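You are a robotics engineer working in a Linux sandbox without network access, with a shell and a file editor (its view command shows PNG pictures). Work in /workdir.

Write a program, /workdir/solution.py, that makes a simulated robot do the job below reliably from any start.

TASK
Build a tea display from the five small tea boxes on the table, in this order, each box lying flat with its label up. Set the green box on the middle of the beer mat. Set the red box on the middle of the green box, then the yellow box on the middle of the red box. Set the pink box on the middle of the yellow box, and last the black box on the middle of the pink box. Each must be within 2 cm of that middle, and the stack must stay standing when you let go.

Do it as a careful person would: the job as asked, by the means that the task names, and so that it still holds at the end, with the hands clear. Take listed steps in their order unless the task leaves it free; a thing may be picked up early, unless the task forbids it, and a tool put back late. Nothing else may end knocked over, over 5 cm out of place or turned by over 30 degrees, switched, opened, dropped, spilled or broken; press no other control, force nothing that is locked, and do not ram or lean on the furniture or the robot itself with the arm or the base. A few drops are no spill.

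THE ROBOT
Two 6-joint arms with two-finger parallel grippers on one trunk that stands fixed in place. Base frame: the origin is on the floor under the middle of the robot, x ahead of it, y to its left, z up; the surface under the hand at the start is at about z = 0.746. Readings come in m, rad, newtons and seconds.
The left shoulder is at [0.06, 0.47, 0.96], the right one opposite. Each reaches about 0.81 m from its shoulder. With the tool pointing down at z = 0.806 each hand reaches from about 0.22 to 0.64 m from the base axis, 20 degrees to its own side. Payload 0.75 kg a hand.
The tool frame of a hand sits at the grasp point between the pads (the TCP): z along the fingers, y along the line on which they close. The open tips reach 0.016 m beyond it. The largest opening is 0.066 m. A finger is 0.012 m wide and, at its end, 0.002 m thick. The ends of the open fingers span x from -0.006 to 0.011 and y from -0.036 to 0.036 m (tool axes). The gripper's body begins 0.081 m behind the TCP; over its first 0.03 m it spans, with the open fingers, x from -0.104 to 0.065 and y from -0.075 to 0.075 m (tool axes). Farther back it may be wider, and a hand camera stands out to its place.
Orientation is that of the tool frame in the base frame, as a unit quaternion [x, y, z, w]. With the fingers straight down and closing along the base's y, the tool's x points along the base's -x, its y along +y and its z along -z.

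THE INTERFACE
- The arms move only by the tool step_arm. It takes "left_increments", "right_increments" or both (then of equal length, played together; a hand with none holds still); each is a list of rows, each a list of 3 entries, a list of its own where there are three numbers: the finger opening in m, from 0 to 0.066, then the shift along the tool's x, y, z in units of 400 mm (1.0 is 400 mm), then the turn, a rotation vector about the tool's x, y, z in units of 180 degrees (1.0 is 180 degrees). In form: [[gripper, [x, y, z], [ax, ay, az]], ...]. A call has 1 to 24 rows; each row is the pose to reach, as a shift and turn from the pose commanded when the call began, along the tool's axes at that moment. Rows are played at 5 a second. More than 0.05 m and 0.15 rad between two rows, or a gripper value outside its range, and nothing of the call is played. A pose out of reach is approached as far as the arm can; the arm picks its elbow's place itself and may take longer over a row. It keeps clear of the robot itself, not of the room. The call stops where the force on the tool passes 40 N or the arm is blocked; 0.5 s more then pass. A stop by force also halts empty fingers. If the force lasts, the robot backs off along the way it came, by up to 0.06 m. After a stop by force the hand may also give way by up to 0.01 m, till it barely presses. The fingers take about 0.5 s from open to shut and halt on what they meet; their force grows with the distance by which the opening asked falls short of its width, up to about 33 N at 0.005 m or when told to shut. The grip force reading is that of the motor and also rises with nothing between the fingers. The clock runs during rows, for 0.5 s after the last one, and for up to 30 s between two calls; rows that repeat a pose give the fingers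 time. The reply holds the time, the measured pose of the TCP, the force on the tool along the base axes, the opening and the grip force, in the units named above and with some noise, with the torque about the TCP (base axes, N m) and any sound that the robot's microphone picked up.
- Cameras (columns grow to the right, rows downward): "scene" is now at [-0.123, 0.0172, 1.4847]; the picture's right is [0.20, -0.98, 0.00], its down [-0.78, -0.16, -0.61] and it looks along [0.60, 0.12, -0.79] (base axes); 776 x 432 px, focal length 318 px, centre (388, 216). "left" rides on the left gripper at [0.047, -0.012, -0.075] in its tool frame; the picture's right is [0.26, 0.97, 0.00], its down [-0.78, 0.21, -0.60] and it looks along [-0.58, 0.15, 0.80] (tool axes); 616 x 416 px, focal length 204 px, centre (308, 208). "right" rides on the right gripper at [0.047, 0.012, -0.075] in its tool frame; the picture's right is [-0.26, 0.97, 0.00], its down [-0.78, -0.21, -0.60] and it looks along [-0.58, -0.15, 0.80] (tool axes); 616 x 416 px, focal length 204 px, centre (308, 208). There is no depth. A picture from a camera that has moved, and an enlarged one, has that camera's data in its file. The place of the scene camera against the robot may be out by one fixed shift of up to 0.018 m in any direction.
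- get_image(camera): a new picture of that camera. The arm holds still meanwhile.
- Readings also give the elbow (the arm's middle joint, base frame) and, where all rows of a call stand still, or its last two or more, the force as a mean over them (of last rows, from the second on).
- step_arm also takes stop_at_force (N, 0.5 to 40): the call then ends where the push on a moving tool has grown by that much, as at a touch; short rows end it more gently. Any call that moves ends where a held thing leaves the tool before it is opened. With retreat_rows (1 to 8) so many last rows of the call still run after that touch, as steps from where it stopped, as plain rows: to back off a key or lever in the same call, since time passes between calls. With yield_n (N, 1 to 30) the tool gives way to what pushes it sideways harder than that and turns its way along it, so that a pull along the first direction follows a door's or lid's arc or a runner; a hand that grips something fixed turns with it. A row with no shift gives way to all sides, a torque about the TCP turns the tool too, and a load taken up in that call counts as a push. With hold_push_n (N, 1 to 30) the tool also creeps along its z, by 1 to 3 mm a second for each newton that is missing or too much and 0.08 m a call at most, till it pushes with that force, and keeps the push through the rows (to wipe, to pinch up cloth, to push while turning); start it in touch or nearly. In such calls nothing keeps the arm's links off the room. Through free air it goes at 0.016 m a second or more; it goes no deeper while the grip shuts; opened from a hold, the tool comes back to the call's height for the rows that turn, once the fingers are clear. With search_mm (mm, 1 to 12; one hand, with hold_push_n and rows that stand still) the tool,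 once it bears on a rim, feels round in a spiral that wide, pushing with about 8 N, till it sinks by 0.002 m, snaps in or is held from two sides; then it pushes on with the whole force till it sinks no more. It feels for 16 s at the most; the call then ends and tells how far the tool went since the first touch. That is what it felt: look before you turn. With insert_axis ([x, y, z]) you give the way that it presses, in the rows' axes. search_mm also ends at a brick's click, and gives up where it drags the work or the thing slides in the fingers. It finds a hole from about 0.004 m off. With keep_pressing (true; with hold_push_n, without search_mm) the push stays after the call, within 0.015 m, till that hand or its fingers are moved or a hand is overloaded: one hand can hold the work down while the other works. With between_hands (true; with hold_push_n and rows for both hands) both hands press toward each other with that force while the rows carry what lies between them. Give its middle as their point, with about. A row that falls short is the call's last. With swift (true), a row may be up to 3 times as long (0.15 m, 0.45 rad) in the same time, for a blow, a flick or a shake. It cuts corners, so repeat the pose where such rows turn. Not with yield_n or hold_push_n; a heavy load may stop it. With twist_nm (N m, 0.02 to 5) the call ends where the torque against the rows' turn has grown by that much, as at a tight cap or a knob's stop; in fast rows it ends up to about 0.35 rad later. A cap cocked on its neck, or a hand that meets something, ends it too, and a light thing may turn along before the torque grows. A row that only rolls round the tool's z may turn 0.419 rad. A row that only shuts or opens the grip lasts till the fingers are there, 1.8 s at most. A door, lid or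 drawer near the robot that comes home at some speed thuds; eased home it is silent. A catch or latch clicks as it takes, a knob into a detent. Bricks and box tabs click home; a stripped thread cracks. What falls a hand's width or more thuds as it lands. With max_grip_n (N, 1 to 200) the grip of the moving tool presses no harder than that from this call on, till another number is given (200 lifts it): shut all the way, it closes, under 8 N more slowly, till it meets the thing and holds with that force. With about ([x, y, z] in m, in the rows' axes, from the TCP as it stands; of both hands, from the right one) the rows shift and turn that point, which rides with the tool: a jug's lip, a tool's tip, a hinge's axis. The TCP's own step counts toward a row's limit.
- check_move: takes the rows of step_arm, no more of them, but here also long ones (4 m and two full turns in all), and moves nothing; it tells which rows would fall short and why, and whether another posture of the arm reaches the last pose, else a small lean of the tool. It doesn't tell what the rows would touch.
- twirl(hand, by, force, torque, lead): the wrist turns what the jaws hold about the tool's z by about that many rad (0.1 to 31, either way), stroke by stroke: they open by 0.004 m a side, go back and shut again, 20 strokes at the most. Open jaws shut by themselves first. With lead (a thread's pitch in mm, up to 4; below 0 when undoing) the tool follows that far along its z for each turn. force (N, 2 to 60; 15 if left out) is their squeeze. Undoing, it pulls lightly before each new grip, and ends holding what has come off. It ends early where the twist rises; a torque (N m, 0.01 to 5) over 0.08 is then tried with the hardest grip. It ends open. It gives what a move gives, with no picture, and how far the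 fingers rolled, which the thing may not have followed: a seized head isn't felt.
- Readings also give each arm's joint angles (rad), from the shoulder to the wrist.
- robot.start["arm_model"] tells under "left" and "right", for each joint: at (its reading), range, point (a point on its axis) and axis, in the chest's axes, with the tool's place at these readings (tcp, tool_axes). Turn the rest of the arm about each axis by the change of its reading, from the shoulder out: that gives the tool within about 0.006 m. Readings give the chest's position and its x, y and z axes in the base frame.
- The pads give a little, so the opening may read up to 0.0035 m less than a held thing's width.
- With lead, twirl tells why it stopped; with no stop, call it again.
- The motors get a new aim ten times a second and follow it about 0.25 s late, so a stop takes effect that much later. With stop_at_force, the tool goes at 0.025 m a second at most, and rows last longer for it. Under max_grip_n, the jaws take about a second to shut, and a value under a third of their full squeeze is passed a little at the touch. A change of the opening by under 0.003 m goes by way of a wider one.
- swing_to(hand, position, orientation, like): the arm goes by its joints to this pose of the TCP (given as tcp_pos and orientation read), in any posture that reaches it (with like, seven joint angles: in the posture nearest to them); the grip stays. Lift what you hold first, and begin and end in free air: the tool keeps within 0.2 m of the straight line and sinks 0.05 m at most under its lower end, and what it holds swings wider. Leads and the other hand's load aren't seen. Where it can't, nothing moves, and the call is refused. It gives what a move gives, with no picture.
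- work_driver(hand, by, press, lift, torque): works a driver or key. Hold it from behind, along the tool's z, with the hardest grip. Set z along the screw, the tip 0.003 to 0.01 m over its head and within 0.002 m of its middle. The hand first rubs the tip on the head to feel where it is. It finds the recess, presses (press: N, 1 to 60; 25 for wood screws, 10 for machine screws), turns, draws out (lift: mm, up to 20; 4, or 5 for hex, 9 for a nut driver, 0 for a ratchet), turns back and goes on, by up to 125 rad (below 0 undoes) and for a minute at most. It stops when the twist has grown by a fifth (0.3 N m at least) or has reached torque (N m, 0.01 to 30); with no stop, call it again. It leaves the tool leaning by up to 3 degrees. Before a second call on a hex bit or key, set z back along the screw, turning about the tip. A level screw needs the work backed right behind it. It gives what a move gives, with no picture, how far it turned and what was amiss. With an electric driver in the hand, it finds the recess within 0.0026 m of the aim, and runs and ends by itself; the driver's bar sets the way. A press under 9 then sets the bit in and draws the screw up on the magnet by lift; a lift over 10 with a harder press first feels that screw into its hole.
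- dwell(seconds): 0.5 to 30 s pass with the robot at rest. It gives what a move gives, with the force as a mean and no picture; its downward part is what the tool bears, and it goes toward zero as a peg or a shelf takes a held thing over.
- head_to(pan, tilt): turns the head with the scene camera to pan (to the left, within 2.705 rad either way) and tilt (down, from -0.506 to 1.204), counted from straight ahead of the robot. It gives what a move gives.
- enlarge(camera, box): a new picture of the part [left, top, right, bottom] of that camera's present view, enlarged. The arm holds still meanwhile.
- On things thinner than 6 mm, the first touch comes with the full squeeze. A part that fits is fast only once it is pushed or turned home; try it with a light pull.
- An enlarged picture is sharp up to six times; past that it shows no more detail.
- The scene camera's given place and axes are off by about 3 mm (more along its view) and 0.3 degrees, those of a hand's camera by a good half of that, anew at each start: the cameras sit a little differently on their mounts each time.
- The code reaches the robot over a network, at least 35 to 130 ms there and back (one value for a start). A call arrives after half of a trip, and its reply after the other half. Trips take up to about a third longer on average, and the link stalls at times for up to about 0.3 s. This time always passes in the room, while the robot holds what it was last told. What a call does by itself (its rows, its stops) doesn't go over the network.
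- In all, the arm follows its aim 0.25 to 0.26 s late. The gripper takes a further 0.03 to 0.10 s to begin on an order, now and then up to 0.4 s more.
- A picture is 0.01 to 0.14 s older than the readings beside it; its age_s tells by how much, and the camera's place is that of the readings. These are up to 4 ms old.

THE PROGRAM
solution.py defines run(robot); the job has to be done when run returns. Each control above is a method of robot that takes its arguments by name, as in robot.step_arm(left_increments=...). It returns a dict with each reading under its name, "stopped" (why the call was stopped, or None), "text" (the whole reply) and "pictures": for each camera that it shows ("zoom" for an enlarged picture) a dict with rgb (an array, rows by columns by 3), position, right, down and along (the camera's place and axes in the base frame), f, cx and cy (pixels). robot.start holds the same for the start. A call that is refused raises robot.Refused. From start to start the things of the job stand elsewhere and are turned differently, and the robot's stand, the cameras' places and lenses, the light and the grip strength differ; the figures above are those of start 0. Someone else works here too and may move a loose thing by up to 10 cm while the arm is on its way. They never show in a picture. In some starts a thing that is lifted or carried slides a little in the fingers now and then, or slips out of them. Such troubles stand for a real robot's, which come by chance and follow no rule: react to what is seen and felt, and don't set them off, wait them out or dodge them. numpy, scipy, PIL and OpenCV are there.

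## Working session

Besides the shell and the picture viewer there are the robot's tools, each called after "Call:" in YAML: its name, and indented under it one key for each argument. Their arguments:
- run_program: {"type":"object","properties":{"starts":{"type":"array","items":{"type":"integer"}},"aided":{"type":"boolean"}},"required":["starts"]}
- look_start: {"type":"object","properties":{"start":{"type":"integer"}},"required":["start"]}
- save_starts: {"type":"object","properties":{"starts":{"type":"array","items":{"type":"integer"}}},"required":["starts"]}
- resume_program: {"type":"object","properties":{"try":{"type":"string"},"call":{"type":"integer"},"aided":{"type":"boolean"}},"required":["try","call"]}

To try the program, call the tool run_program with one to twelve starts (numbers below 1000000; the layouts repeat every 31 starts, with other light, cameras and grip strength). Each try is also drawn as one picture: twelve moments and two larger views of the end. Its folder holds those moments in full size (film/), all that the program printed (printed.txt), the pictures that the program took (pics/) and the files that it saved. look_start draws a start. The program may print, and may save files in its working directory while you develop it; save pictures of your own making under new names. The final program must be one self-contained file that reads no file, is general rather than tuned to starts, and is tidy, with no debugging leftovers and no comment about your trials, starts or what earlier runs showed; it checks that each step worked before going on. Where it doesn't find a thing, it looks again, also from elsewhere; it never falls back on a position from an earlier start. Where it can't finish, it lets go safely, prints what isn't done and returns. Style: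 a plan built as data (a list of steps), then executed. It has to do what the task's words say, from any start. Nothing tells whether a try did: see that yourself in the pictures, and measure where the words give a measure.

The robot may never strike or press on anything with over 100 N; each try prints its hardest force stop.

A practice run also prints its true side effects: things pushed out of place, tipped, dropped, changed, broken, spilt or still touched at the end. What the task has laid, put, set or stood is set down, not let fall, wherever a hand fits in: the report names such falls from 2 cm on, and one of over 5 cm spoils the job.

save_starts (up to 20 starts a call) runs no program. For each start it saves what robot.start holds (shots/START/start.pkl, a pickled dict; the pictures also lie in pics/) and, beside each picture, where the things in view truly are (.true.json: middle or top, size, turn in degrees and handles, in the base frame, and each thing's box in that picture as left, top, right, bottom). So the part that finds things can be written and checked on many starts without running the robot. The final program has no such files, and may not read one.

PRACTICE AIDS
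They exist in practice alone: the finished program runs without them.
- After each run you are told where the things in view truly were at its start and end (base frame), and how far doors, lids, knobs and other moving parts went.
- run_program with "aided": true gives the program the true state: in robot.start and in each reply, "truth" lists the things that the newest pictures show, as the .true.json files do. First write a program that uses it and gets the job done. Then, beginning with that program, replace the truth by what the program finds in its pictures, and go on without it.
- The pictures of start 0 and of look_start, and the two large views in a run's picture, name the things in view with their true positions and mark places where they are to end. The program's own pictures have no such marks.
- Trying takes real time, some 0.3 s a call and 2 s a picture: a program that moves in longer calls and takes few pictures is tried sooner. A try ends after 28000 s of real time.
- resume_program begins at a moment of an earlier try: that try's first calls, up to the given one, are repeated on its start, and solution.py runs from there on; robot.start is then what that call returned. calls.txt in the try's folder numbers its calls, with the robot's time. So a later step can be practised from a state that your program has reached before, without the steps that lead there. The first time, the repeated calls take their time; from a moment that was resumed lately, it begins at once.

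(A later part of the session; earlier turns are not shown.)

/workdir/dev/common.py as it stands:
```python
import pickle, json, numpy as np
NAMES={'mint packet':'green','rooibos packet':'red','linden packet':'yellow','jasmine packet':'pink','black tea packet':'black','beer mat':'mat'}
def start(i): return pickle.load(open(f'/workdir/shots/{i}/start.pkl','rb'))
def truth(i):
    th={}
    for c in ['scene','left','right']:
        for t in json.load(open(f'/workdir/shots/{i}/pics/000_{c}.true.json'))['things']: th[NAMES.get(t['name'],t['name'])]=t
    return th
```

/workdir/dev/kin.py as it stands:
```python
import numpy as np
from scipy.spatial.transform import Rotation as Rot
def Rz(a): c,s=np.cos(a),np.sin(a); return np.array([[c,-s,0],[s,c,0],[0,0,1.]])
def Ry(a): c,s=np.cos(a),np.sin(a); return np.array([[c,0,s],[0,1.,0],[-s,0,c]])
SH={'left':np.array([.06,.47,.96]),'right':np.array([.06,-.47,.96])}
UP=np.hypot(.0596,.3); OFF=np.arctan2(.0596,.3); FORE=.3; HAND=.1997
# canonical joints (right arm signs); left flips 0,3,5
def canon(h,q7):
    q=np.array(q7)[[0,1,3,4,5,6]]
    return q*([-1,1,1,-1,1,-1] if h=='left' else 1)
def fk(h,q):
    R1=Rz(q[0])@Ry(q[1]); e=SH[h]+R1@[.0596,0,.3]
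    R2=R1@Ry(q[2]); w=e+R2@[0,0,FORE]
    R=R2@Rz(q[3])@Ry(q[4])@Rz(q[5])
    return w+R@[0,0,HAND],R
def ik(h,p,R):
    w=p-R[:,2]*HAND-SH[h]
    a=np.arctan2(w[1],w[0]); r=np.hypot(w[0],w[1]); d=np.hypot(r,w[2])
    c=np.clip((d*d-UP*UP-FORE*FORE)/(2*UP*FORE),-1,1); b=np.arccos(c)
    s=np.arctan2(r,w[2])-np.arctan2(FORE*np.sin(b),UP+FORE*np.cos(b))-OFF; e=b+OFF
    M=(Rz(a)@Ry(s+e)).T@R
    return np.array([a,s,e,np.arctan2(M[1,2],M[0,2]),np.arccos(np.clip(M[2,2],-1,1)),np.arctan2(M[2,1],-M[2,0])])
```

```bash
cd /workdir; grep -n -B2 -A1 "stopped in" runs/004_start5/printed.txt | cut -c1-260; cat > dev/j2.py <<'E'
import pickle,sys,glob
from kin import *
np.set_printoptions(linewidth=200,suppress=True)
D=[]
for f in sorted(glob.glob('../runs/004_*/log.pkl')):
    L=pickle.load(open(f,'rb')); cmd={}; prev={}; bad=False
    for tag,name,kw,r in L:
        if r.get('stopped'): break
        for h in ['left','right']:
            if name=='swing_to' and kw['hand']==h: cmd[h]=(np.array(kw['position']),Rot.from_quat(kw['orientation']).as_matrix())
            if name=='step_arm' and h+'_increments' in kw:
                p,R=cmd[h]; Q=[ik(h,p,R)]+[ik(h,p+R@d*0.4,R@Rot.from_rotvec(np.array(w)*np.pi).as_matrix()) for g,d,w in kw[h+'_increments']]
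                g,d,w=kw[h+'_increments'][-1]; cmd[h]=(p+R@d*0.4,R@Rot.from_rotvec(np.array(w)*np.pi).as_matrix())
                Q=np.array(Q); q=canon(h,r[h+'_joint angles'])
                # monotone travel at the end of the call
                tr=np.zeros(6)
                for j in range(6):
                    dq=np.diff(Q[:,j]); k=len(dq)-1
                    while k>=0 and dq[k]*dq[-1]>0: tr[j]+=dq[k]; k-=1
                D.append((f.split('/')[2],h,Q[-1],tr,q-Q[-1],Q[-1]-Q[-2],r[h+'_wrist_force']))
pickle.dump(D,open('jd.pkl','wb'))
Q=np.array([d[2] for d in D]);T=np.array([d[3] for d in D]);E=np.array([d[4] for d in D]);V=np.array([d[5] for d in D])
runs=np.array([d[0]+d[1][0] for d in D])
s1=np.sin(Q[:,1]+OFF); s2=np.sin(Q[:,1]+Q[:,2]); s3=np.sin(Q[:,1]+Q[:,2]+Q[:,4]); one=np.ones(len(Q))
feat={0:[one],1:[one,s1,s2,s3],2:[one,s2,s3],3:[one],4:[one,s3],5:[one]}
for j in range(6):
    for sg in (1,-1):
        m=sg*T[:,j]>(0.06 if j==1 else 0.035); X=np.array(feat[j]).T[m]; y=E[m,j]*1e3
        c=np.linalg.lstsq(X,y,rcond=None)[0]; res=y-X@c
        per=[np.mean(res[runs[m]==r]) for r in np.unique(runs[m])]
        print(j,sg,m.sum(),np.round(c,1),'rms',res.std().round(2),'per-run',np.round(per,0).astype(int),'corr v',np.corrcoef(res,V[m,j])[0,1].round(2))
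E
cd dev; python3 j2.py
```

```text
7-rnd right t 15.1 cmd [ 0.6669 -0.1262  0.952 ] err mm [ -4.   -1.2 -44. ] rot deg [-2.    3.62 -0.29] F [-4.9, -2.8, -8.6] w 0.066 0.1 stop None []
8-rnd right t 17.2 cmd [ 0.6513 -0.1029  1.0246] err mm [  2.1  -0.4 -43.1] rot deg [-2.03  3.43 -0.41] F [17.6, 9.4, -1.4] w 0.066 0.0 stop None []
9:up right t 18.0 cmd [ 0.6125 -0.1417  0.96  ] err mm [38.4 36.8 30.8] rot deg [  7.14 -10.33   5.35] F [-30.1, -17.0, -7.7] w 0.066 0.2 stop stopped in row 2 (right hand): the force on the tool passed its limit at 40 N (the readings are from after the stop);
10-park right t 21.3 cmd [ 0.3  -0.52  1.05] err mm [ 74.3   5.9 -83. ] rot deg [  8.27 -10.57   5.74] F [14.4, -3.2, 0.2] w 0.066 0.1 stop None []
--
21-back left t 43.0 cmd [0.649 0.205 0.87 ] err mm [ -5.8   5.8 -43.5] rot deg [1.43 3.72 0.35] F [-5.5, 2.7, -8.4] w 0.0661 0.0 stop None []
22-rnd left t 44.8 cmd [0.677  0.2064 0.9468] err mm [ -2.    2.4 -44.2] rot deg [1.55 4.08 0.27] F [-6.4, 2.9, -8.4] w 0.0661 0.2 stop None []
23:rnd left t 46.0 cmd [0.6703 0.1954 1.0164] err mm [  6.1  12.  -89.8] rot deg [ 2.31  7.11 -0.85] F [-26.8, 11.2, -3.9] w 0.0661 0.1 stop stopped in row 3 (left hand): the force on the tool passed its limit at 40 N (the readings are from after the stop); th
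24-up left t 47.3 cmd [0.616  0.2198 0.96  ] err mm [  -0.3   15.5 -101.6] rot deg [ 2.54  8.04 -0.86] F [26.6, -11.5, -2.2] w 0.0661 0.1 stop None []
--
35-up left t 68.2 cmd [0.464 0.192 0.96 ] err mm [  0.9  20.9 -63.8] rot deg [ 2.35  6.58 -1.03] F [-17.0, 11.0, -3.4] w 0.0661 0.0 stop None []
36-h87 left t 69.8 cmd [0.464 0.192 0.87 ] err mm [ -4.5  20.7 -59.8] rot deg [ 2.04  6.1  -0.8 ] F [5.4, -2.9, 4.7] w 0.0661 0.1 stop None []
37:h81 left t 71.7 cmd [0.464 0.192 0.812] err mm [  1.4  15.2 -22.3] rot deg [-0.31  3.2  -1.49] F [-5.0, 4.0, 1.3] w 0.0661 0.0 stop stopped in row 4 (left hand): the force on the tool passed its limit at 46 N (the readings are from after the stop); the comm
38-back left t 73.3 cmd [0.464 0.192 0.87 ] err mm [ -1.2  17.6 -38. ] rot deg [ 0.74  4.87 -1.61] F [-4.1, 2.3, -7.6] w 0.0661 0.0 stop None []
0 1 61 [-5.2] rms 4.55 per-run [ 2  5 -3  4 -2  4 -6  2 -1  1  1  3 -5  3 -2  3  1 -8 -1] corr v -0.65
0 -1 60 [4.6] rms 3.9 per-run [-2 -1 -2  2  0  5 -2  1 -2 -3 -1  4 -2  4 -1  2  0  0] corr v -0.48
1 1 177 [ 0.7  8.8 -5.4  3.2] rms 4.01 per-run [ 0 -2  1  0  1  2  1  0  1 -3 -2 -1 -2 -1  0  1  0  1  0] corr v -0.36
1 -1 198 [21.1 27.   7.5  6.3] rms 4.27 per-run [-1  4 -1 -1 -1 -3  1  2  1  4 -3  1  2 -4 -1 -1  2 -4  0] corr v -0.02
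2 1 175 [-7.   4.3  5.3] rms 6.88 per-run [ 1 -6  0  2 -2  0  0 -5  0 -6  3  2  0  4  1 -1  5  6  0] corr v -0.11
2 -1 226 [-23.6  44.  -10.2] rms 8.79 per-run [ 2 -3  0  4 -2 -2 -1  0  2  8  3 -1 -1  5 -3 -3 -4  4 -1] corr v -0.35
3 1 74 [-3.5] rms 3.0 per-run [-2  1 -1  1  3  3 -2  2  2 -1  2 -1 -2 -1  0 -5  0  1 -2] corr v -0.22
3 -1 79 [3.3] rms 2.9 per-run [-2  2 -1 -1  1  6  0  4 -1  0 -1 -2 -1  3 -1 -5  0 -1] corr v -0.05
4 1 255 [-5.6  7.4] rms 5.69 per-run [-3  3  2 -1  1  0  0  0 -1 -1 -1  0  0  0  0 -2  4  0  1] corr v -0.39
4 -1 167 [5.9 3.9] rms 5.41 per-run [-5  2  2 -1 -1  2  0  2 -1  0  4  0  2 -4  1  3  2 -3  1] corr v -0.28
5 1 126 [-4.3] rms 3.97 per-run [ 2  0  0  1  1 -1 -1 -5  0 -5  1  0  0 -3  1  2 -4 -1] corr v -0.23
5 -1 120 [4.6] rms 4.08 per-run [ 5 -1  1  0 -1 -3 -1 -1  0 -2  1  1  0  2  0  1  0  0 -2] corr v -0.26
```

```bash
cd /workdir/dev; cat > data.py <<'E'
import pickle,glob,numpy as np
from common import NAMES
def pics(pattern='../runs/004_*/log.pkl'):
    for f in sorted(glob.glob(pattern)):
        L=pickle.load(open(f,'rb')); run=f.split('/')[2]
        for tag,name,kw,r in L:
            if name in('get_image','enlarge'):
                p=list(r['pictures'].values())[0]
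                yield run,tag,kw['camera'],p,r,{NAMES.get(t['name'],t['name']):t for t in r.get('truth',[])}
def sheet(ims,cols,out,scale=1):
    import cv2
    h=max(i.shape[0] for i in ims); w=max(i.shape[1] for i in ims)
    ims=[cv2.copyMakeBorder(i,0,h-i.shape[0],0,w-i.shape[1],0) for i in ims]
    while len(ims)%cols: ims.append(ims[0]*0)
    M=np.vstack([np.hstack(ims[i:i+cols]) for i in range(0,len(ims),cols)])
    cv2.imwrite(out,cv2.resize(M[:,:,::-1],None,fx=scale,fy=scale,interpolation=cv2.INTER_AREA))
E
python3 -c "
from data import *
P=list(pics())
sheet([p[3]['rgb'] for p in P if p[1]=='table'],3,'a.png',0.75)
sheet([p[3]['rgb'] for p in P if p[1] in('black81','pink81','red81')][:24],4,'b.png',0.7)
import collections
print(collections.Counter(p[1] for p in P))
D=pickle.load(open('jd.pkl','rb'))
for lo in np.arange(.5,1.5,.1):
    F=[np.linalg.norm(d[6]) for d in D if lo<d[2][2]<lo+.1]
    if F: print(round(lo,1),len(F),np.round(np.sort(F)[-5:]))
"
```

```text
Counter({'scene': 10, 'table': 10, 'things': 10, 'green87': 10, 'green81': 10, 'mat87': 10, 'mat81': 10, 'red87': 10, 'red81': 10, 'red81z': 10, 'yellow87': 10, 'yellow81': 10, 'pink87': 10, 'pink81': 10, 'black87': 10, 'black81': 10, 'black81z': 10})
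0.5 12 [27. 30. 30. 31. 35.]
0.6 37 [34. 34. 35. 36. 39.]
0.7 88 [34. 34. 34. 34. 35.]
0.8 11 [ 9. 24. 30. 31. 32.]
0.9 13 [25. 25. 25. 27. 27.]
1.0 13 [10. 10. 24. 26. 26.]
1.1 15 [10. 20. 22. 22. 27.]
1.2 22 [21. 21. 22. 22. 25.]
1.3 23 [16. 18. 18. 20. 20.]
1.4 15 [10. 10. 19. 20. 21.]
```

View /workdir/dev/a.png

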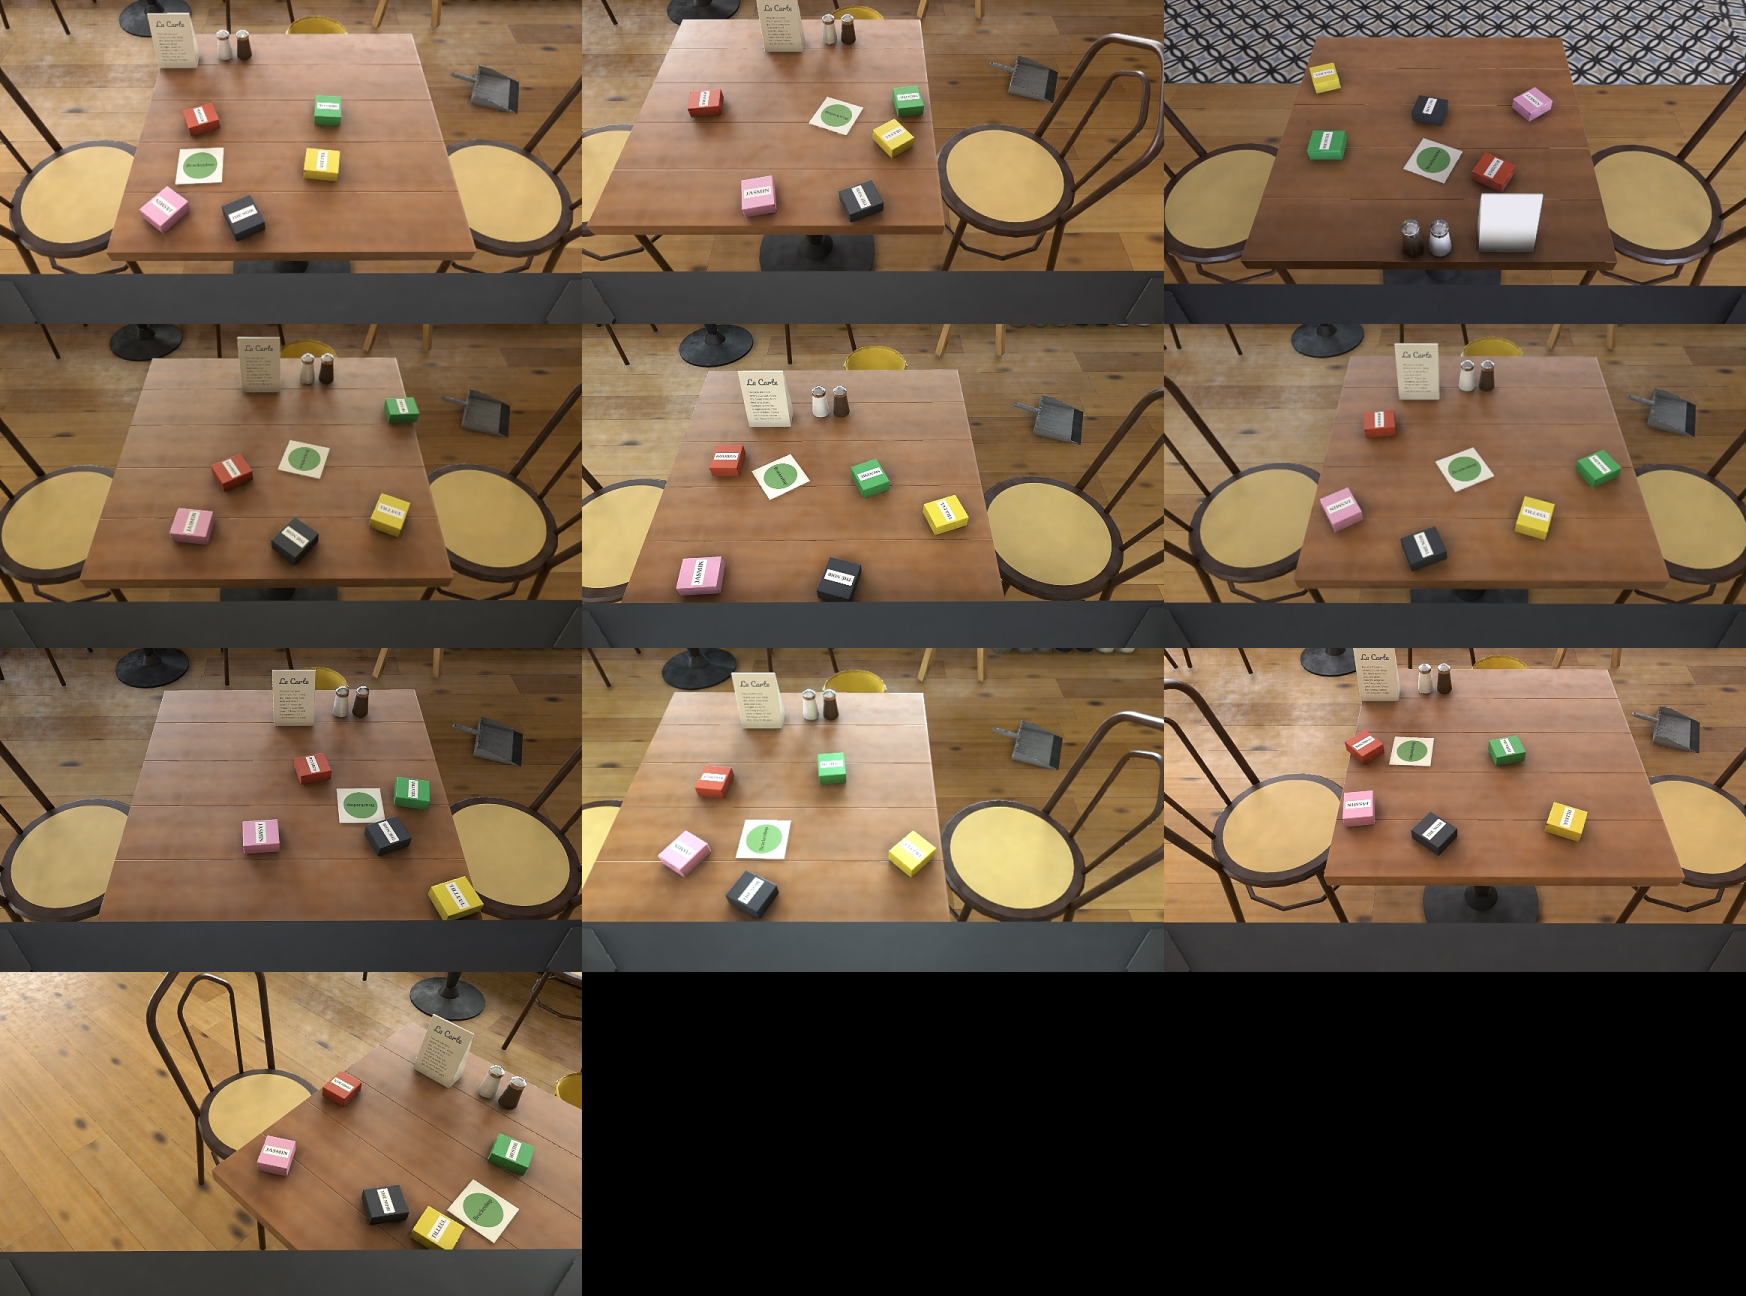

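View /workdir/dev/b.png

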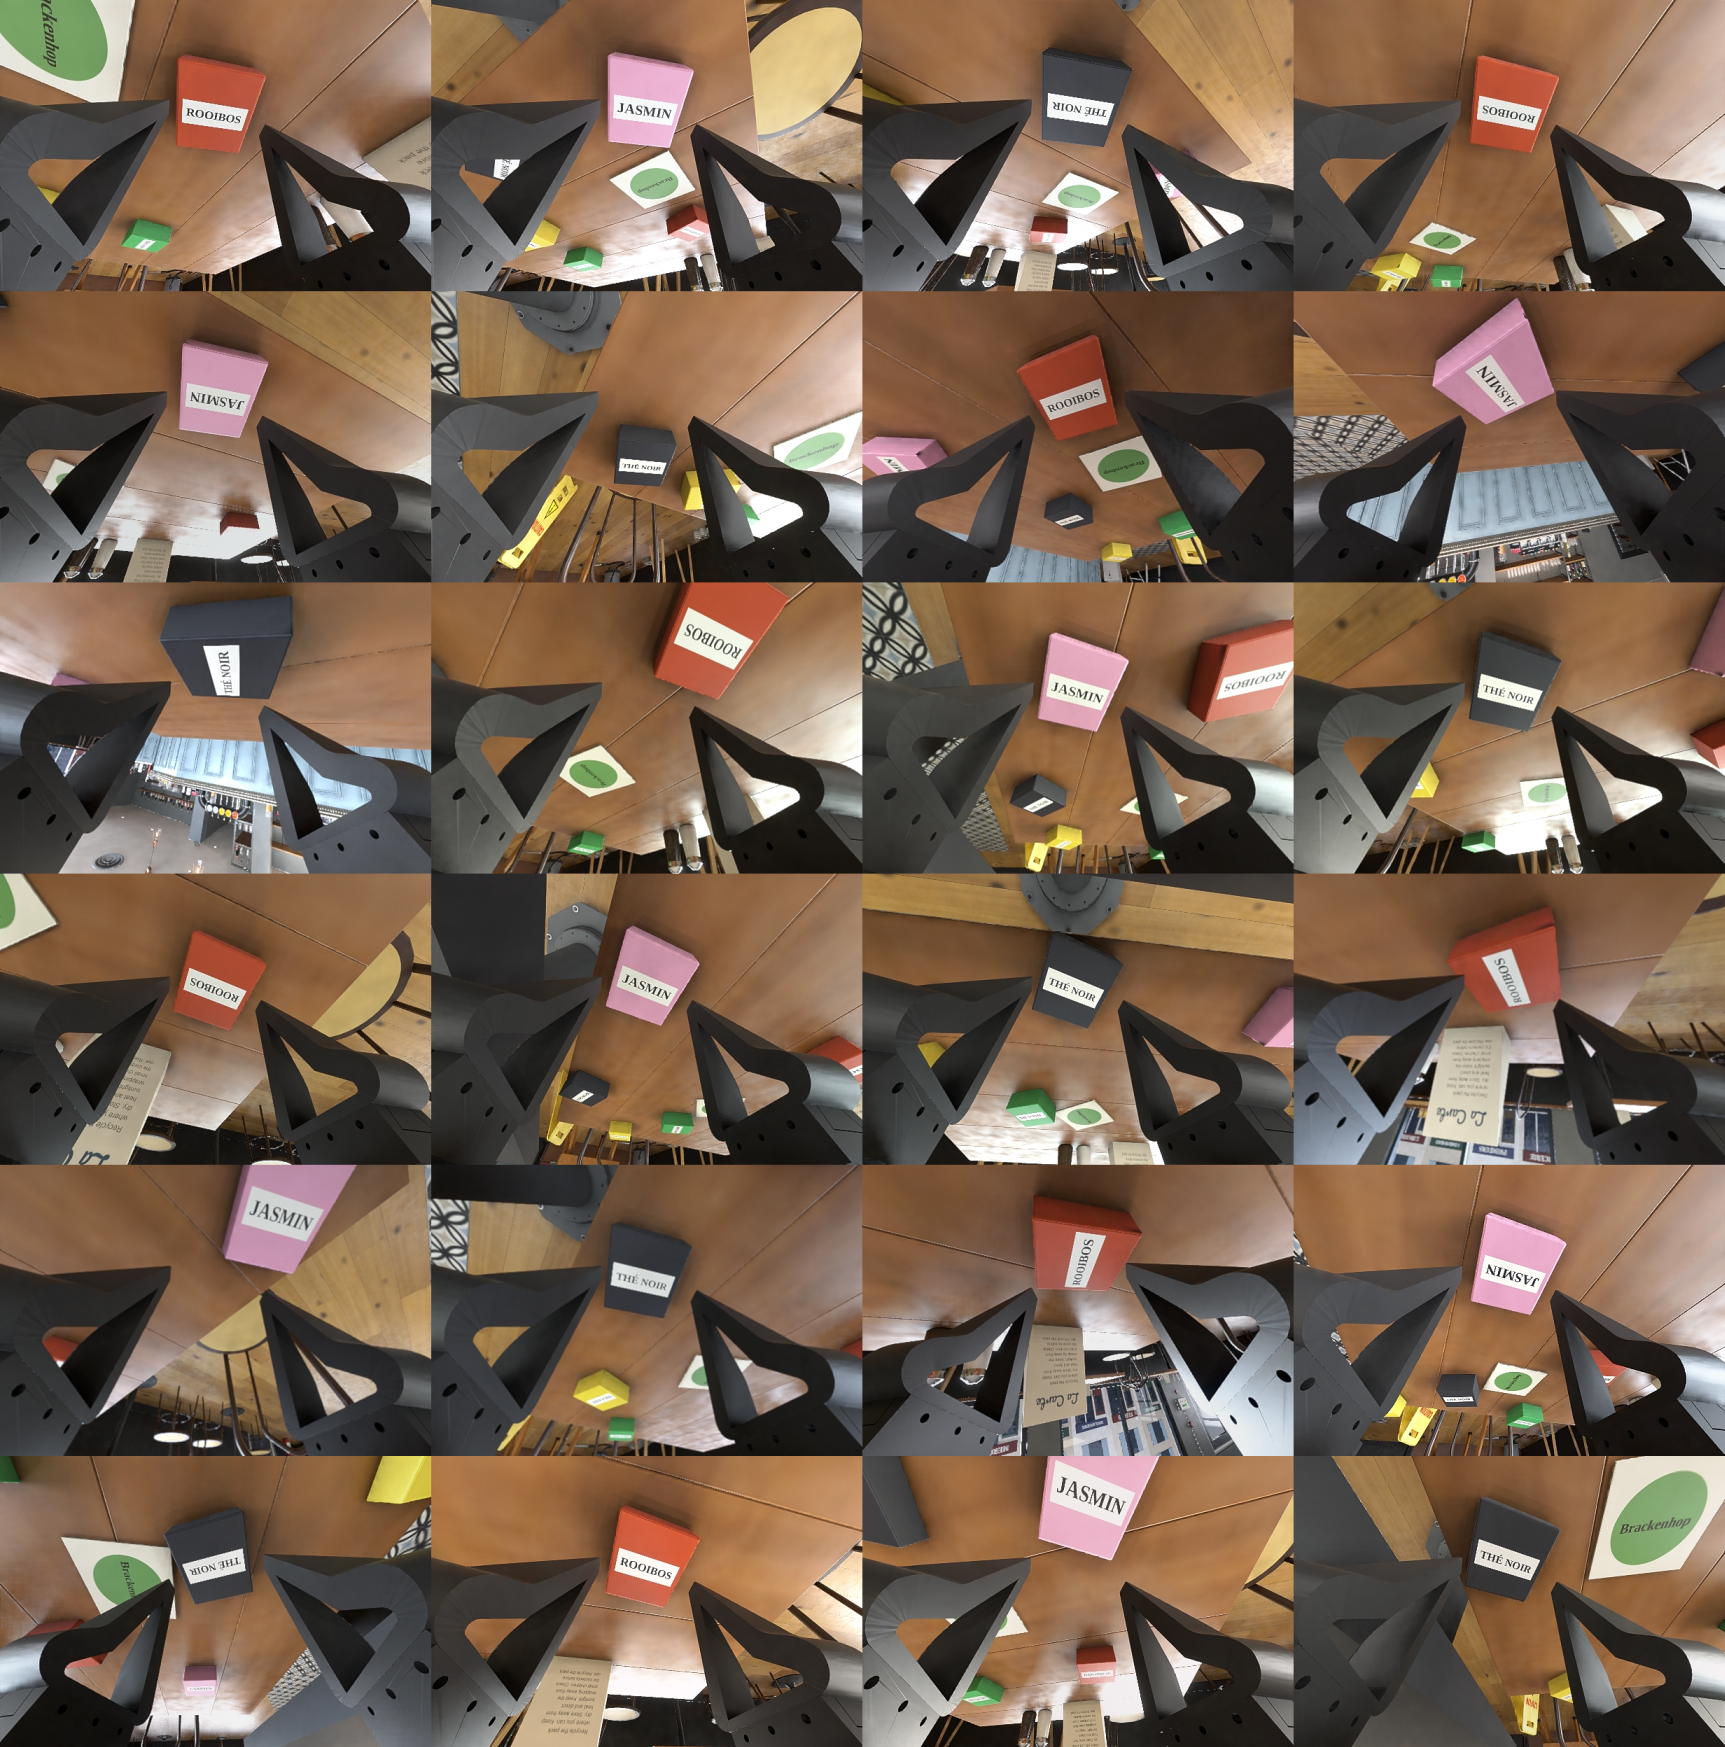

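```bash
cd /workdir/dev; cat > fing.py <<'E'
from data import *
import cv2
from scipy.spatial.transform import Rotation as Rot
from common import start
np.set_printoptions(suppress=True,precision=4,linewidth=200)
# nominal mounts from readings
for h in ['left','right']:
    M=[]
    for i in range(40):
        s=start(i); c=s['pictures'][h]; R=Rot.from_quat(s[h+'_orientation']).as_matrix()
        M.append(np.r_[R.T@(c['position']-s[h+'_tcp_pos']),R.T@c['right'],R.T@c['down'],R.T@c['along']])
    M=np.array(M); print(h,M.mean(0),M.std(0)); print([start(i)[h+'_gripper_width'] for i in range(12)])
P=[p for p in pics() if p[1].endswith('81z')]
ims=[]
for h in ['left','right']:
    p=[p for p in P if p[2]==h][0]; c=p[3]; print(p[0],h,c['f'],c['cx'],c['cy'])
    im=(255*(c['rgb']/255.)**0.6).astype(np.uint8)
    im=cv2.resize(im,None,fx=1.5,fy=1.5,interpolation=cv2.INTER_CUBIC); ims.append(im)
L=pickle.load(open('../runs/003_start0/log.pkl','rb'))
for t in ['y90','closed']:
    c=[r for tag,n,k,r in L if tag==t][0]['pictures']['right']
    im=(255*(c['rgb']/255.)**0.55).astype(np.uint8)
    im=cv2.resize(im,None,fx=1.5,fy=1.5,interpolation=cv2.INTER_CUBIC); ims.append(im)
sheet(ims,2,'a.png')
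E
python3 fing.py
```

```text
left [ 0.0472 -0.0125 -0.0754  0.256   0.9667  0.0003 -0.7758  0.2057 -0.5965 -0.5767  0.1524  0.8026] [0.0003 0.0003 0.0001 0.001  0.0003 0.001  0.0007 0.0009 0.0009 0.0008 0.0011 0.0006]
[0.0661, 0.066, 0.0662, 0.0659, 0.066, 0.0661, 0.0661, 0.066, 0.0657, 0.066, 0.066, 0.066]
right [ 0.0472  0.0126 -0.0752 -0.2561  0.9666  0.0003 -0.7756 -0.2053 -0.5969 -0.577  -0.1531  0.8023] [0.0005 0.0005 0.0002 0.0008 0.0002 0.0013 0.0006 0.0009 0.0008 0.0009 0.0012 0.0006]
[0.066, 0.0662, 0.0662, 0.0661, 0.066, 0.066, 0.0662, 0.066, 0.0661, 0.0661, 0.066, 0.0657]
004_start1 left 418.9 308.0 347.6
004_start17 right 418.9 308.0 347.6
```

View /workdir/dev/a.png

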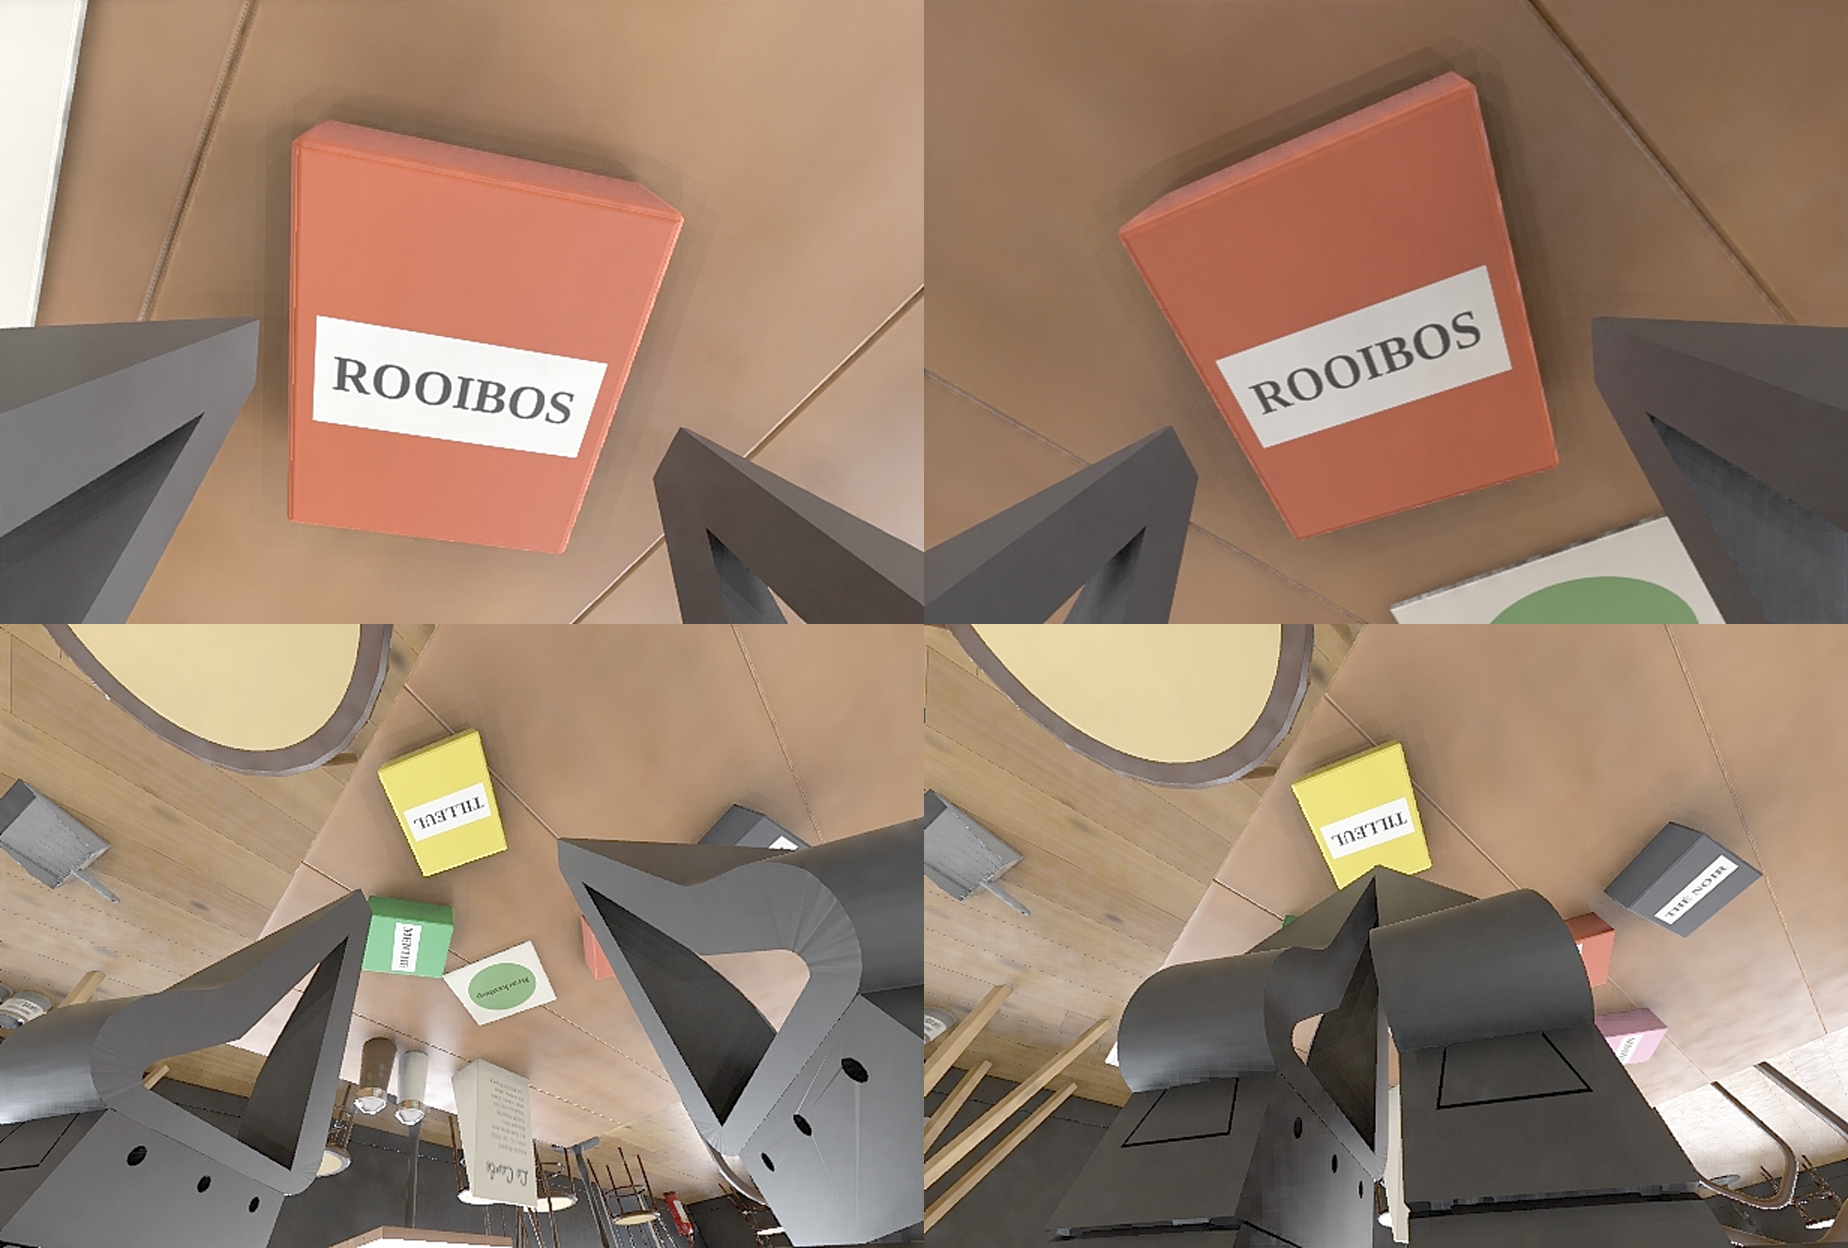

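```bash
cd /workdir/dev; cat > fing2.py <<'E'
from data import *
import cv2
from common import start
MOUNT={}
for h,s in (('left',-1),('right',1)):
    al=np.array([-.5768,-s*.1528,.8025]); al/=np.linalg.norm(al); r=np.array([-s*.256,.9667,0]); r-=al*(r@al); r/=np.linalg.norm(r)
    MOUNT[h]=(np.array([.0472,s*.0125,-.0753]),np.stack([r,np.cross(al,r),al],1))
if __name__=='__main__':
  ims=[]
  P=[p for p in pics() if p[1][-2:] in('81','87')]
  for h in ['left','right']:
    p0,R=MOUNT[h]
    for side in (-1,1):
        X,Z=np.meshgrid(np.arange(-.04,.05,.0002),np.arange(-.08,.03,.0002))
        Pt=np.stack([X,X*0+side*.033,Z],-1); d=(Pt-p0)@R
        acc=[]
        for c in [p[3] for p in P if p[2]==h]:
            u=(c['cx']+c['f']*d[...,0]/np.maximum(d[...,2],1e-3)-.5).astype(np.float32); v=(c['cy']+c['f']*d[...,1]/np.maximum(d[...,2],1e-3)-.5).astype(np.float32)
            acc.append(cv2.remap(c['rgb'],u,v,cv2.INTER_LINEAR))
        im=(255*(np.mean(acc,0)/255)**.6).astype(np.uint8)
        for x in np.arange(-.04,.05,.01): cv2.line(im,(int(round((x+.04)/.0002)),0),(int(round((x+.04)/.0002)),999),(0,255,255) if abs(x)<1e-6 else (0,120,120),1)
        for z in np.arange(-.08,.03,.01): cv2.line(im,(0,int(round((z+.08)/.0002))),(999,int(round((z+.08)/.0002))),(0,255,255) if abs(z)<1e-6 else (0,120,120),1)
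        ims.append(im)
  sheet(ims,4,'a.png')
E
python3 fing2.py
```

```text
(no output)
```

View /workdir/dev/a.png

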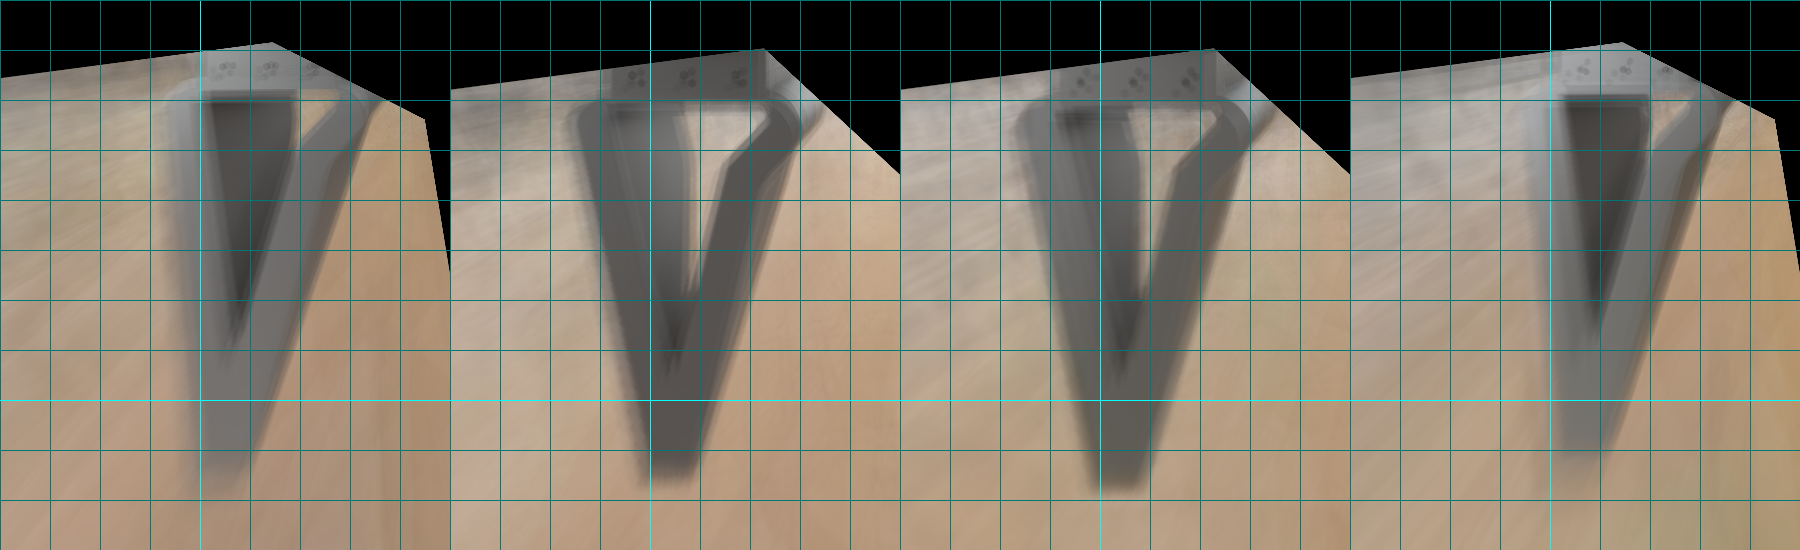

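```bash
cd /workdir/dev; cat > vis0.py <<'E'
import numpy as np, cv2
from scipy.spatial.transform import Rotation as Rot
from fing2 import MOUNT
def pose(R=np.eye(3),p=(0,0,0)):
    T=np.eye(4); T[:3,:3]=R; T[:3,3]=p; return T
def apply(T,P): return np.asarray(P)@T[:3,:3].T+T[:3,3]
def twist(x): return pose(Rot.from_rotvec(x[3:]).as_matrix(),x[:3])
inv=np.linalg.inv
class View:
    def __init__(s,c,T=None):
        s.rgb=c['rgb'].astype(np.float32); s.f=c['f']; s.c=np.array([c['cx'],c['cy']])-.5
        R=np.stack([c['right'],c['down'],c['along']],1); s.T=pose(Rot.from_matrix(R).as_matrix(),c['position']) if T is None else T
    def project(s,P):
        d=(np.asarray(P)-s.T[:3,3])@s.T[:3,:3]
        return s.c+s.f*d[...,:2]/np.maximum(d[...,2:],1e-3)
    def sample(s,uv,im=None):
        return cv2.remap(s.rgb if im is None else im,uv.astype(np.float32),None,cv2.INTER_LINEAR,borderMode=cv2.BORDER_REPLICATE)
def edges(v,uv,n,reach):
    t=np.arange(-reach-1,reach+1.01,.5); tan=n[:,::-1]*[1,-1]
    prof=sum(v.sample(uv[:,None]+t[None,:,None]*n[:,None]+k*tan[:,None]) for k in(-1,0,1))/3
    prof=np.sqrt(prof+4)
    g=np.linalg.norm(prof[:,4:]-prof[:,:-4],axis=2); t=t[2:-2]
    k=np.clip(g.argmax(1),1,len(t)-2); i=np.arange(len(g))
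    a,b,c=g[i,k-1],g[i,k],g[i,k+1]
    return t[k]+.5*np.clip(.5*(a-c)/np.minimum(a-2*b+c,-1e-6),-1,1),b
E
cat > fing3.py <<'E'
from data import *
from vis0 import *
from common import start
from scipy.optimize import least_squares
np.set_printoptions(suppress=True,precision=4,linewidth=200)
# A' (outer +x corner), A2, A, B, B2
G=np.array([[.0085,.0345,.0165],[.017,.042,-.015],[.0082,.033,.0165],[-.002,.033,.0165],[-.008,.034,-.015]])
SEG=[(0,1),(2,3),(3,4)]
def model(G):
    P=[];D=[]
    for s in(-1,1):
        for a,b in SEG:
            t=np.linspace(.15,.85,10)[:,None]; P.append((G[a]*(1-t)+G[b]*t)*[1,s,1]); D.append(np.tile((G[b]-G[a])*[1,s,1],(10,1)))
    return np.vstack(P),np.vstack(D)
groups={}
for p in pics():
    if p[1][-2:] in('81','87') or p[1].endswith('81z'): groups.setdefault((p[0],p[2]),[]).append(p[3])
keys=list(groups); off=np.zeros((len(keys),3))
for it,reach in enumerate([7,6,5,4,3,2,1.5]):
    obs=[]
    for k,o in zip(keys,off):
        P,D=model(G); O=[]
        for c in groups[k]:
            v=View(c,pose(MOUNT[k[1]][1],MOUNT[k[1]][0]+o)); uv=v.project(P); d=v.project(P+D*.01)-uv; d/=np.linalg.norm(d,axis=1)[:,None]; n=d[:,::-1]*[1,-1]
            e,g=edges(v,uv,n,int(np.ceil(reach*c['f']/204))); O.append(np.where(g>1,e*204/c['f'],np.nan))
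        v=View(dict(c,f=204,cx=308,cy=208),v.T); obs.append((v.project(P)+np.nan_to_num(np.nanmedian(O,0))[:,None]*n,n))
    def res(x):
        G1=x[:15].reshape(5,3); P,D=model(G1); r=[]
        for k,o,(uv,n) in zip(keys,x[15:].reshape(-1,3),obs):
            v.T=pose(MOUNT[k[1]][1],MOUNT[k[1]][0]+o); r.append(((v.project(P)-uv)*n).sum(1)/.3)
        return np.r_[np.concatenate(r),x[15:]/.0015,(G1-G).ravel()/.003,(G1[2:4,1]-.033)/.0001,(G1[[1,4],2]+.015)/.0001,(G1[[0,2],2]-G1[3,2])/.0001,(G1[0,0]-G1[2,0])/.0002,(G1[2,0]-G1[3,0]-.0103)/.0002]
    s=least_squares(res,np.r_[G.ravel(),off.ravel()],loss='soft_l1',x_scale=1e-3); G=s.x[:15].reshape(5,3); off=s.x[15:].reshape(-1,3)
    print(reach,np.median(abs(s.fun[:len(keys)*60]))*.3, np.percentile(abs(s.fun[:len(keys)*60]),90)*.3)
print(G); print(off.mean(0)*1e3,off.std(0)*1e3)
for k,o in zip(keys,off): print(k,np.round(o*1e3,1),end='; ')
pickle.dump(dict(zip(keys,off)),open('off.pkl','wb'))
E
python3 fing3.py 2>&1 | grep -v Warn
```

```text
  v=View(dict(c,f=204,cx=308,cy=208),v.T); obs.append((v.project(P)+np.nan_to_num(np.nanmedian(O,0))[:,None]*n,n))
7 0.11138757731677353 0.4035474477603754
6 0.0993995488543094 0.34395504724091763
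5 0.10361709605926461 0.35342147728136253
4 0.10410343523699846 0.3207786932929886
3 0.09886329898635444 0.2950640430888531
2 0.09994210713017987 0.2745682096834572
1.5 0.09844946180731214 0.2778354156280254
[[ 0.0084  0.0366  0.0159]
 [ 0.0146  0.05   -0.015 ]
 [ 0.0089  0.033   0.0159]
 [-0.0009  0.033   0.0159]
 [-0.0121  0.0361 -0.015 ]]
[ 0.1879 -0.1635 -0.1123] [1.3909 0.8341 1.4992]
('004_start1', 'right') [ 3.  -0.1 -3. ]; ('004_start1', 'left') [-1.1 -0.3  1.7]; ('004_start11', 'right') [-1.   1.3  0.1]; ('004_start11', 'left') [0.  1.1 1. ]; ('004_start17', 'left') [-0.6 -0.6 -0.9]; ('004_start17', 'right') [-1.  -0.1  1.4]; ('004_start20', 'right') [-1.5 -1.3  2.4]; ('004_start20', 'left') [ 0.1 -0.7 -1.2]; ('004_start27', 'right') [-1.5 -0.9  0.7]; ('004_start27', 'left') [ 2.9 -0.1 -2.1]; ('004_start3', 'right') [-0.8 -0.4 -1.8]; ('004_start3', 'left') [ 0.1 -1.3  1.4]; ('004_start30', 'right') [-0.6 -1.3 -0.7]; ('004_start30', 'left') [ 0.9  0.5 -0.2]; ('004_start4', 'left') [0.6 0.2 1.1]; ('004_start4', 'right') [ 3.4  0.5 -3. ]; ('004_start5', 'right') [ 0.6 -0.9  0.9]; ('004_start5', 'left') [-0.1  0.8 -0.3]; ('004_start8', 'right') [ 0.2 -0.9  0.2]; ('004_start8', 'left') [ 0.3  1.3 -0.1]; 
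```

```bash
cd /workdir/dev; cat > col.py <<'E'
from data import *
from vis0 import *
from kin import Rz
from scipy.optimize import least_squares
np.set_printoptions(suppress=True,precision=2,linewidth=200)
def ortho(v,c,z,half,res):
    a=np.arange(-half,half+1e-9,res); X,Y=np.meshgrid(a+c[0],a+c[1]); return v.sample(v.project(np.stack([X,Y,X*0+z],-1))),a
def rect(a,yaw,hx,hy,cy=0):
    X,Y=np.meshgrid(a,a); x=X*np.cos(yaw)+Y*np.sin(yaw); y=-X*np.sin(yaw)+Y*np.cos(yaw)
    m=((abs(x)<hx)&(abs(y-cy)<hy)).astype(np.float32); return m/m.sum()
S={}; ims=[]
for run,tag,cam,c,r,T in pics():
    if not(tag=='things' or tag[-2:] in('81','87')): continue
    v=View(c)
    for n in ['green','red','yellow','pink','black']:
        if n not in T or (tag!='things' and not tag.startswith(n)): continue
        t=T[n]; im,a=ortho(v,t['centre'],.774,.08,.001); k=np.arange(-.045,.0451,.001)
        w=cv2.morphologyEx(im.min(2),cv2.MORPH_CLOSE,np.ones((5,5))); best=(-9,)
        for y in np.radians(t['yaw']+np.arange(-8,9,4)):
            f=lambda *x:cv2.filter2D(w,-1,rect(k,y,*x))
            s=np.log(f(.026,.009)+10)-np.log(np.maximum(f(.026,.008,.019),f(.026,.008,-.019))+10)
            s=s[50:-50,50:-50]; j=np.unravel_index(s.argmax(),s.shape)
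            if s[j]>best[0]: best=(s[j],j[0]+50,j[1]+50,y)
        s,i,j,y=best; patch=im[i-45:i+46,j-45:j+46]
        fl=np.median(patch[(rect(k,y,.025,.008,.022)+rect(k,y,.025,.008,-.022))>0],0)
        lb=np.percentile(patch[rect(k,y,.024,.007)>0],75,axis=0)
        tb=np.median(patch[rect(k,y,.045,.05)==0],0)
        for key,x in((n,fl),('label',lb),('table',tb)): S.setdefault(key,[]).append(x)
        S.setdefault('c_'+n,[]).append(s)
for n,x in S.items():
    x=np.array(x)
    if n[:2]=='c_': print(n,np.percentile(x,[0,10,50,100])); continue
    h=cv2.cvtColor(x[None].astype(np.float32)/255,cv2.COLOR_RGB2HSV)[0]; h[:,0]=(h[:,0]+90)%360-90
    print(n,'H',np.percentile(h[:,0],[0,10,50,90,100]),'S',np.percentile(h[:,1],[0,10,50,90,100]),'V',np.percentile(h[:,2],[0,10,50,90,100]))
E
python3 col.py
```

```text
green H [118.46 122.98 127.17 133.43 138.68] S [0.3  0.36 0.45 0.52 0.54] V [0.57 0.62 0.69 0.75 0.93]
label H [-61.1   27.37  54.15 179.99 268.21] S [0.   0.   0.03 0.1  0.72] V [0.77 0.87 0.96 1.   1.  ]
table H [ 5.6  21.83 26.03 28.67 45.55] S [0.22 0.39 0.5  0.57 0.63] V [0.24 0.42 0.53 0.63 0.72]
c_green [0.41 0.54 0.75 1.03]
red H [ 8.16  8.3  11.06 12.65 13.07] S [0.43 0.54 0.67 0.72 0.73] V [0.57 0.61 0.74 0.82 0.89]
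c_red [0.59 0.87 1.12 1.34]
yellow H [24.7  49.26 51.84 55.66 59.99] S [0.43 0.59 0.67 0.7  0.72] V [0.55 0.79 0.89 0.97 1.  ]
c_yellow [0.04 0.68 1.01 1.11]
pink H [-59.26 -33.64 -23.63 -18.04  -8.69] S [0.13 0.24 0.26 0.3  0.32] V [0.76 0.79 0.9  0.97 1.  ]
c_pink [0.12 0.24 0.31 0.38]
black H [-83.7  -24.76 217.34 237.31 245.97] S [0.01 0.02 0.06 0.12 0.13] V [0.21 0.23 0.26 0.32 0.4 ]
c_black [0.96 0.98 1.18 1.29]
```

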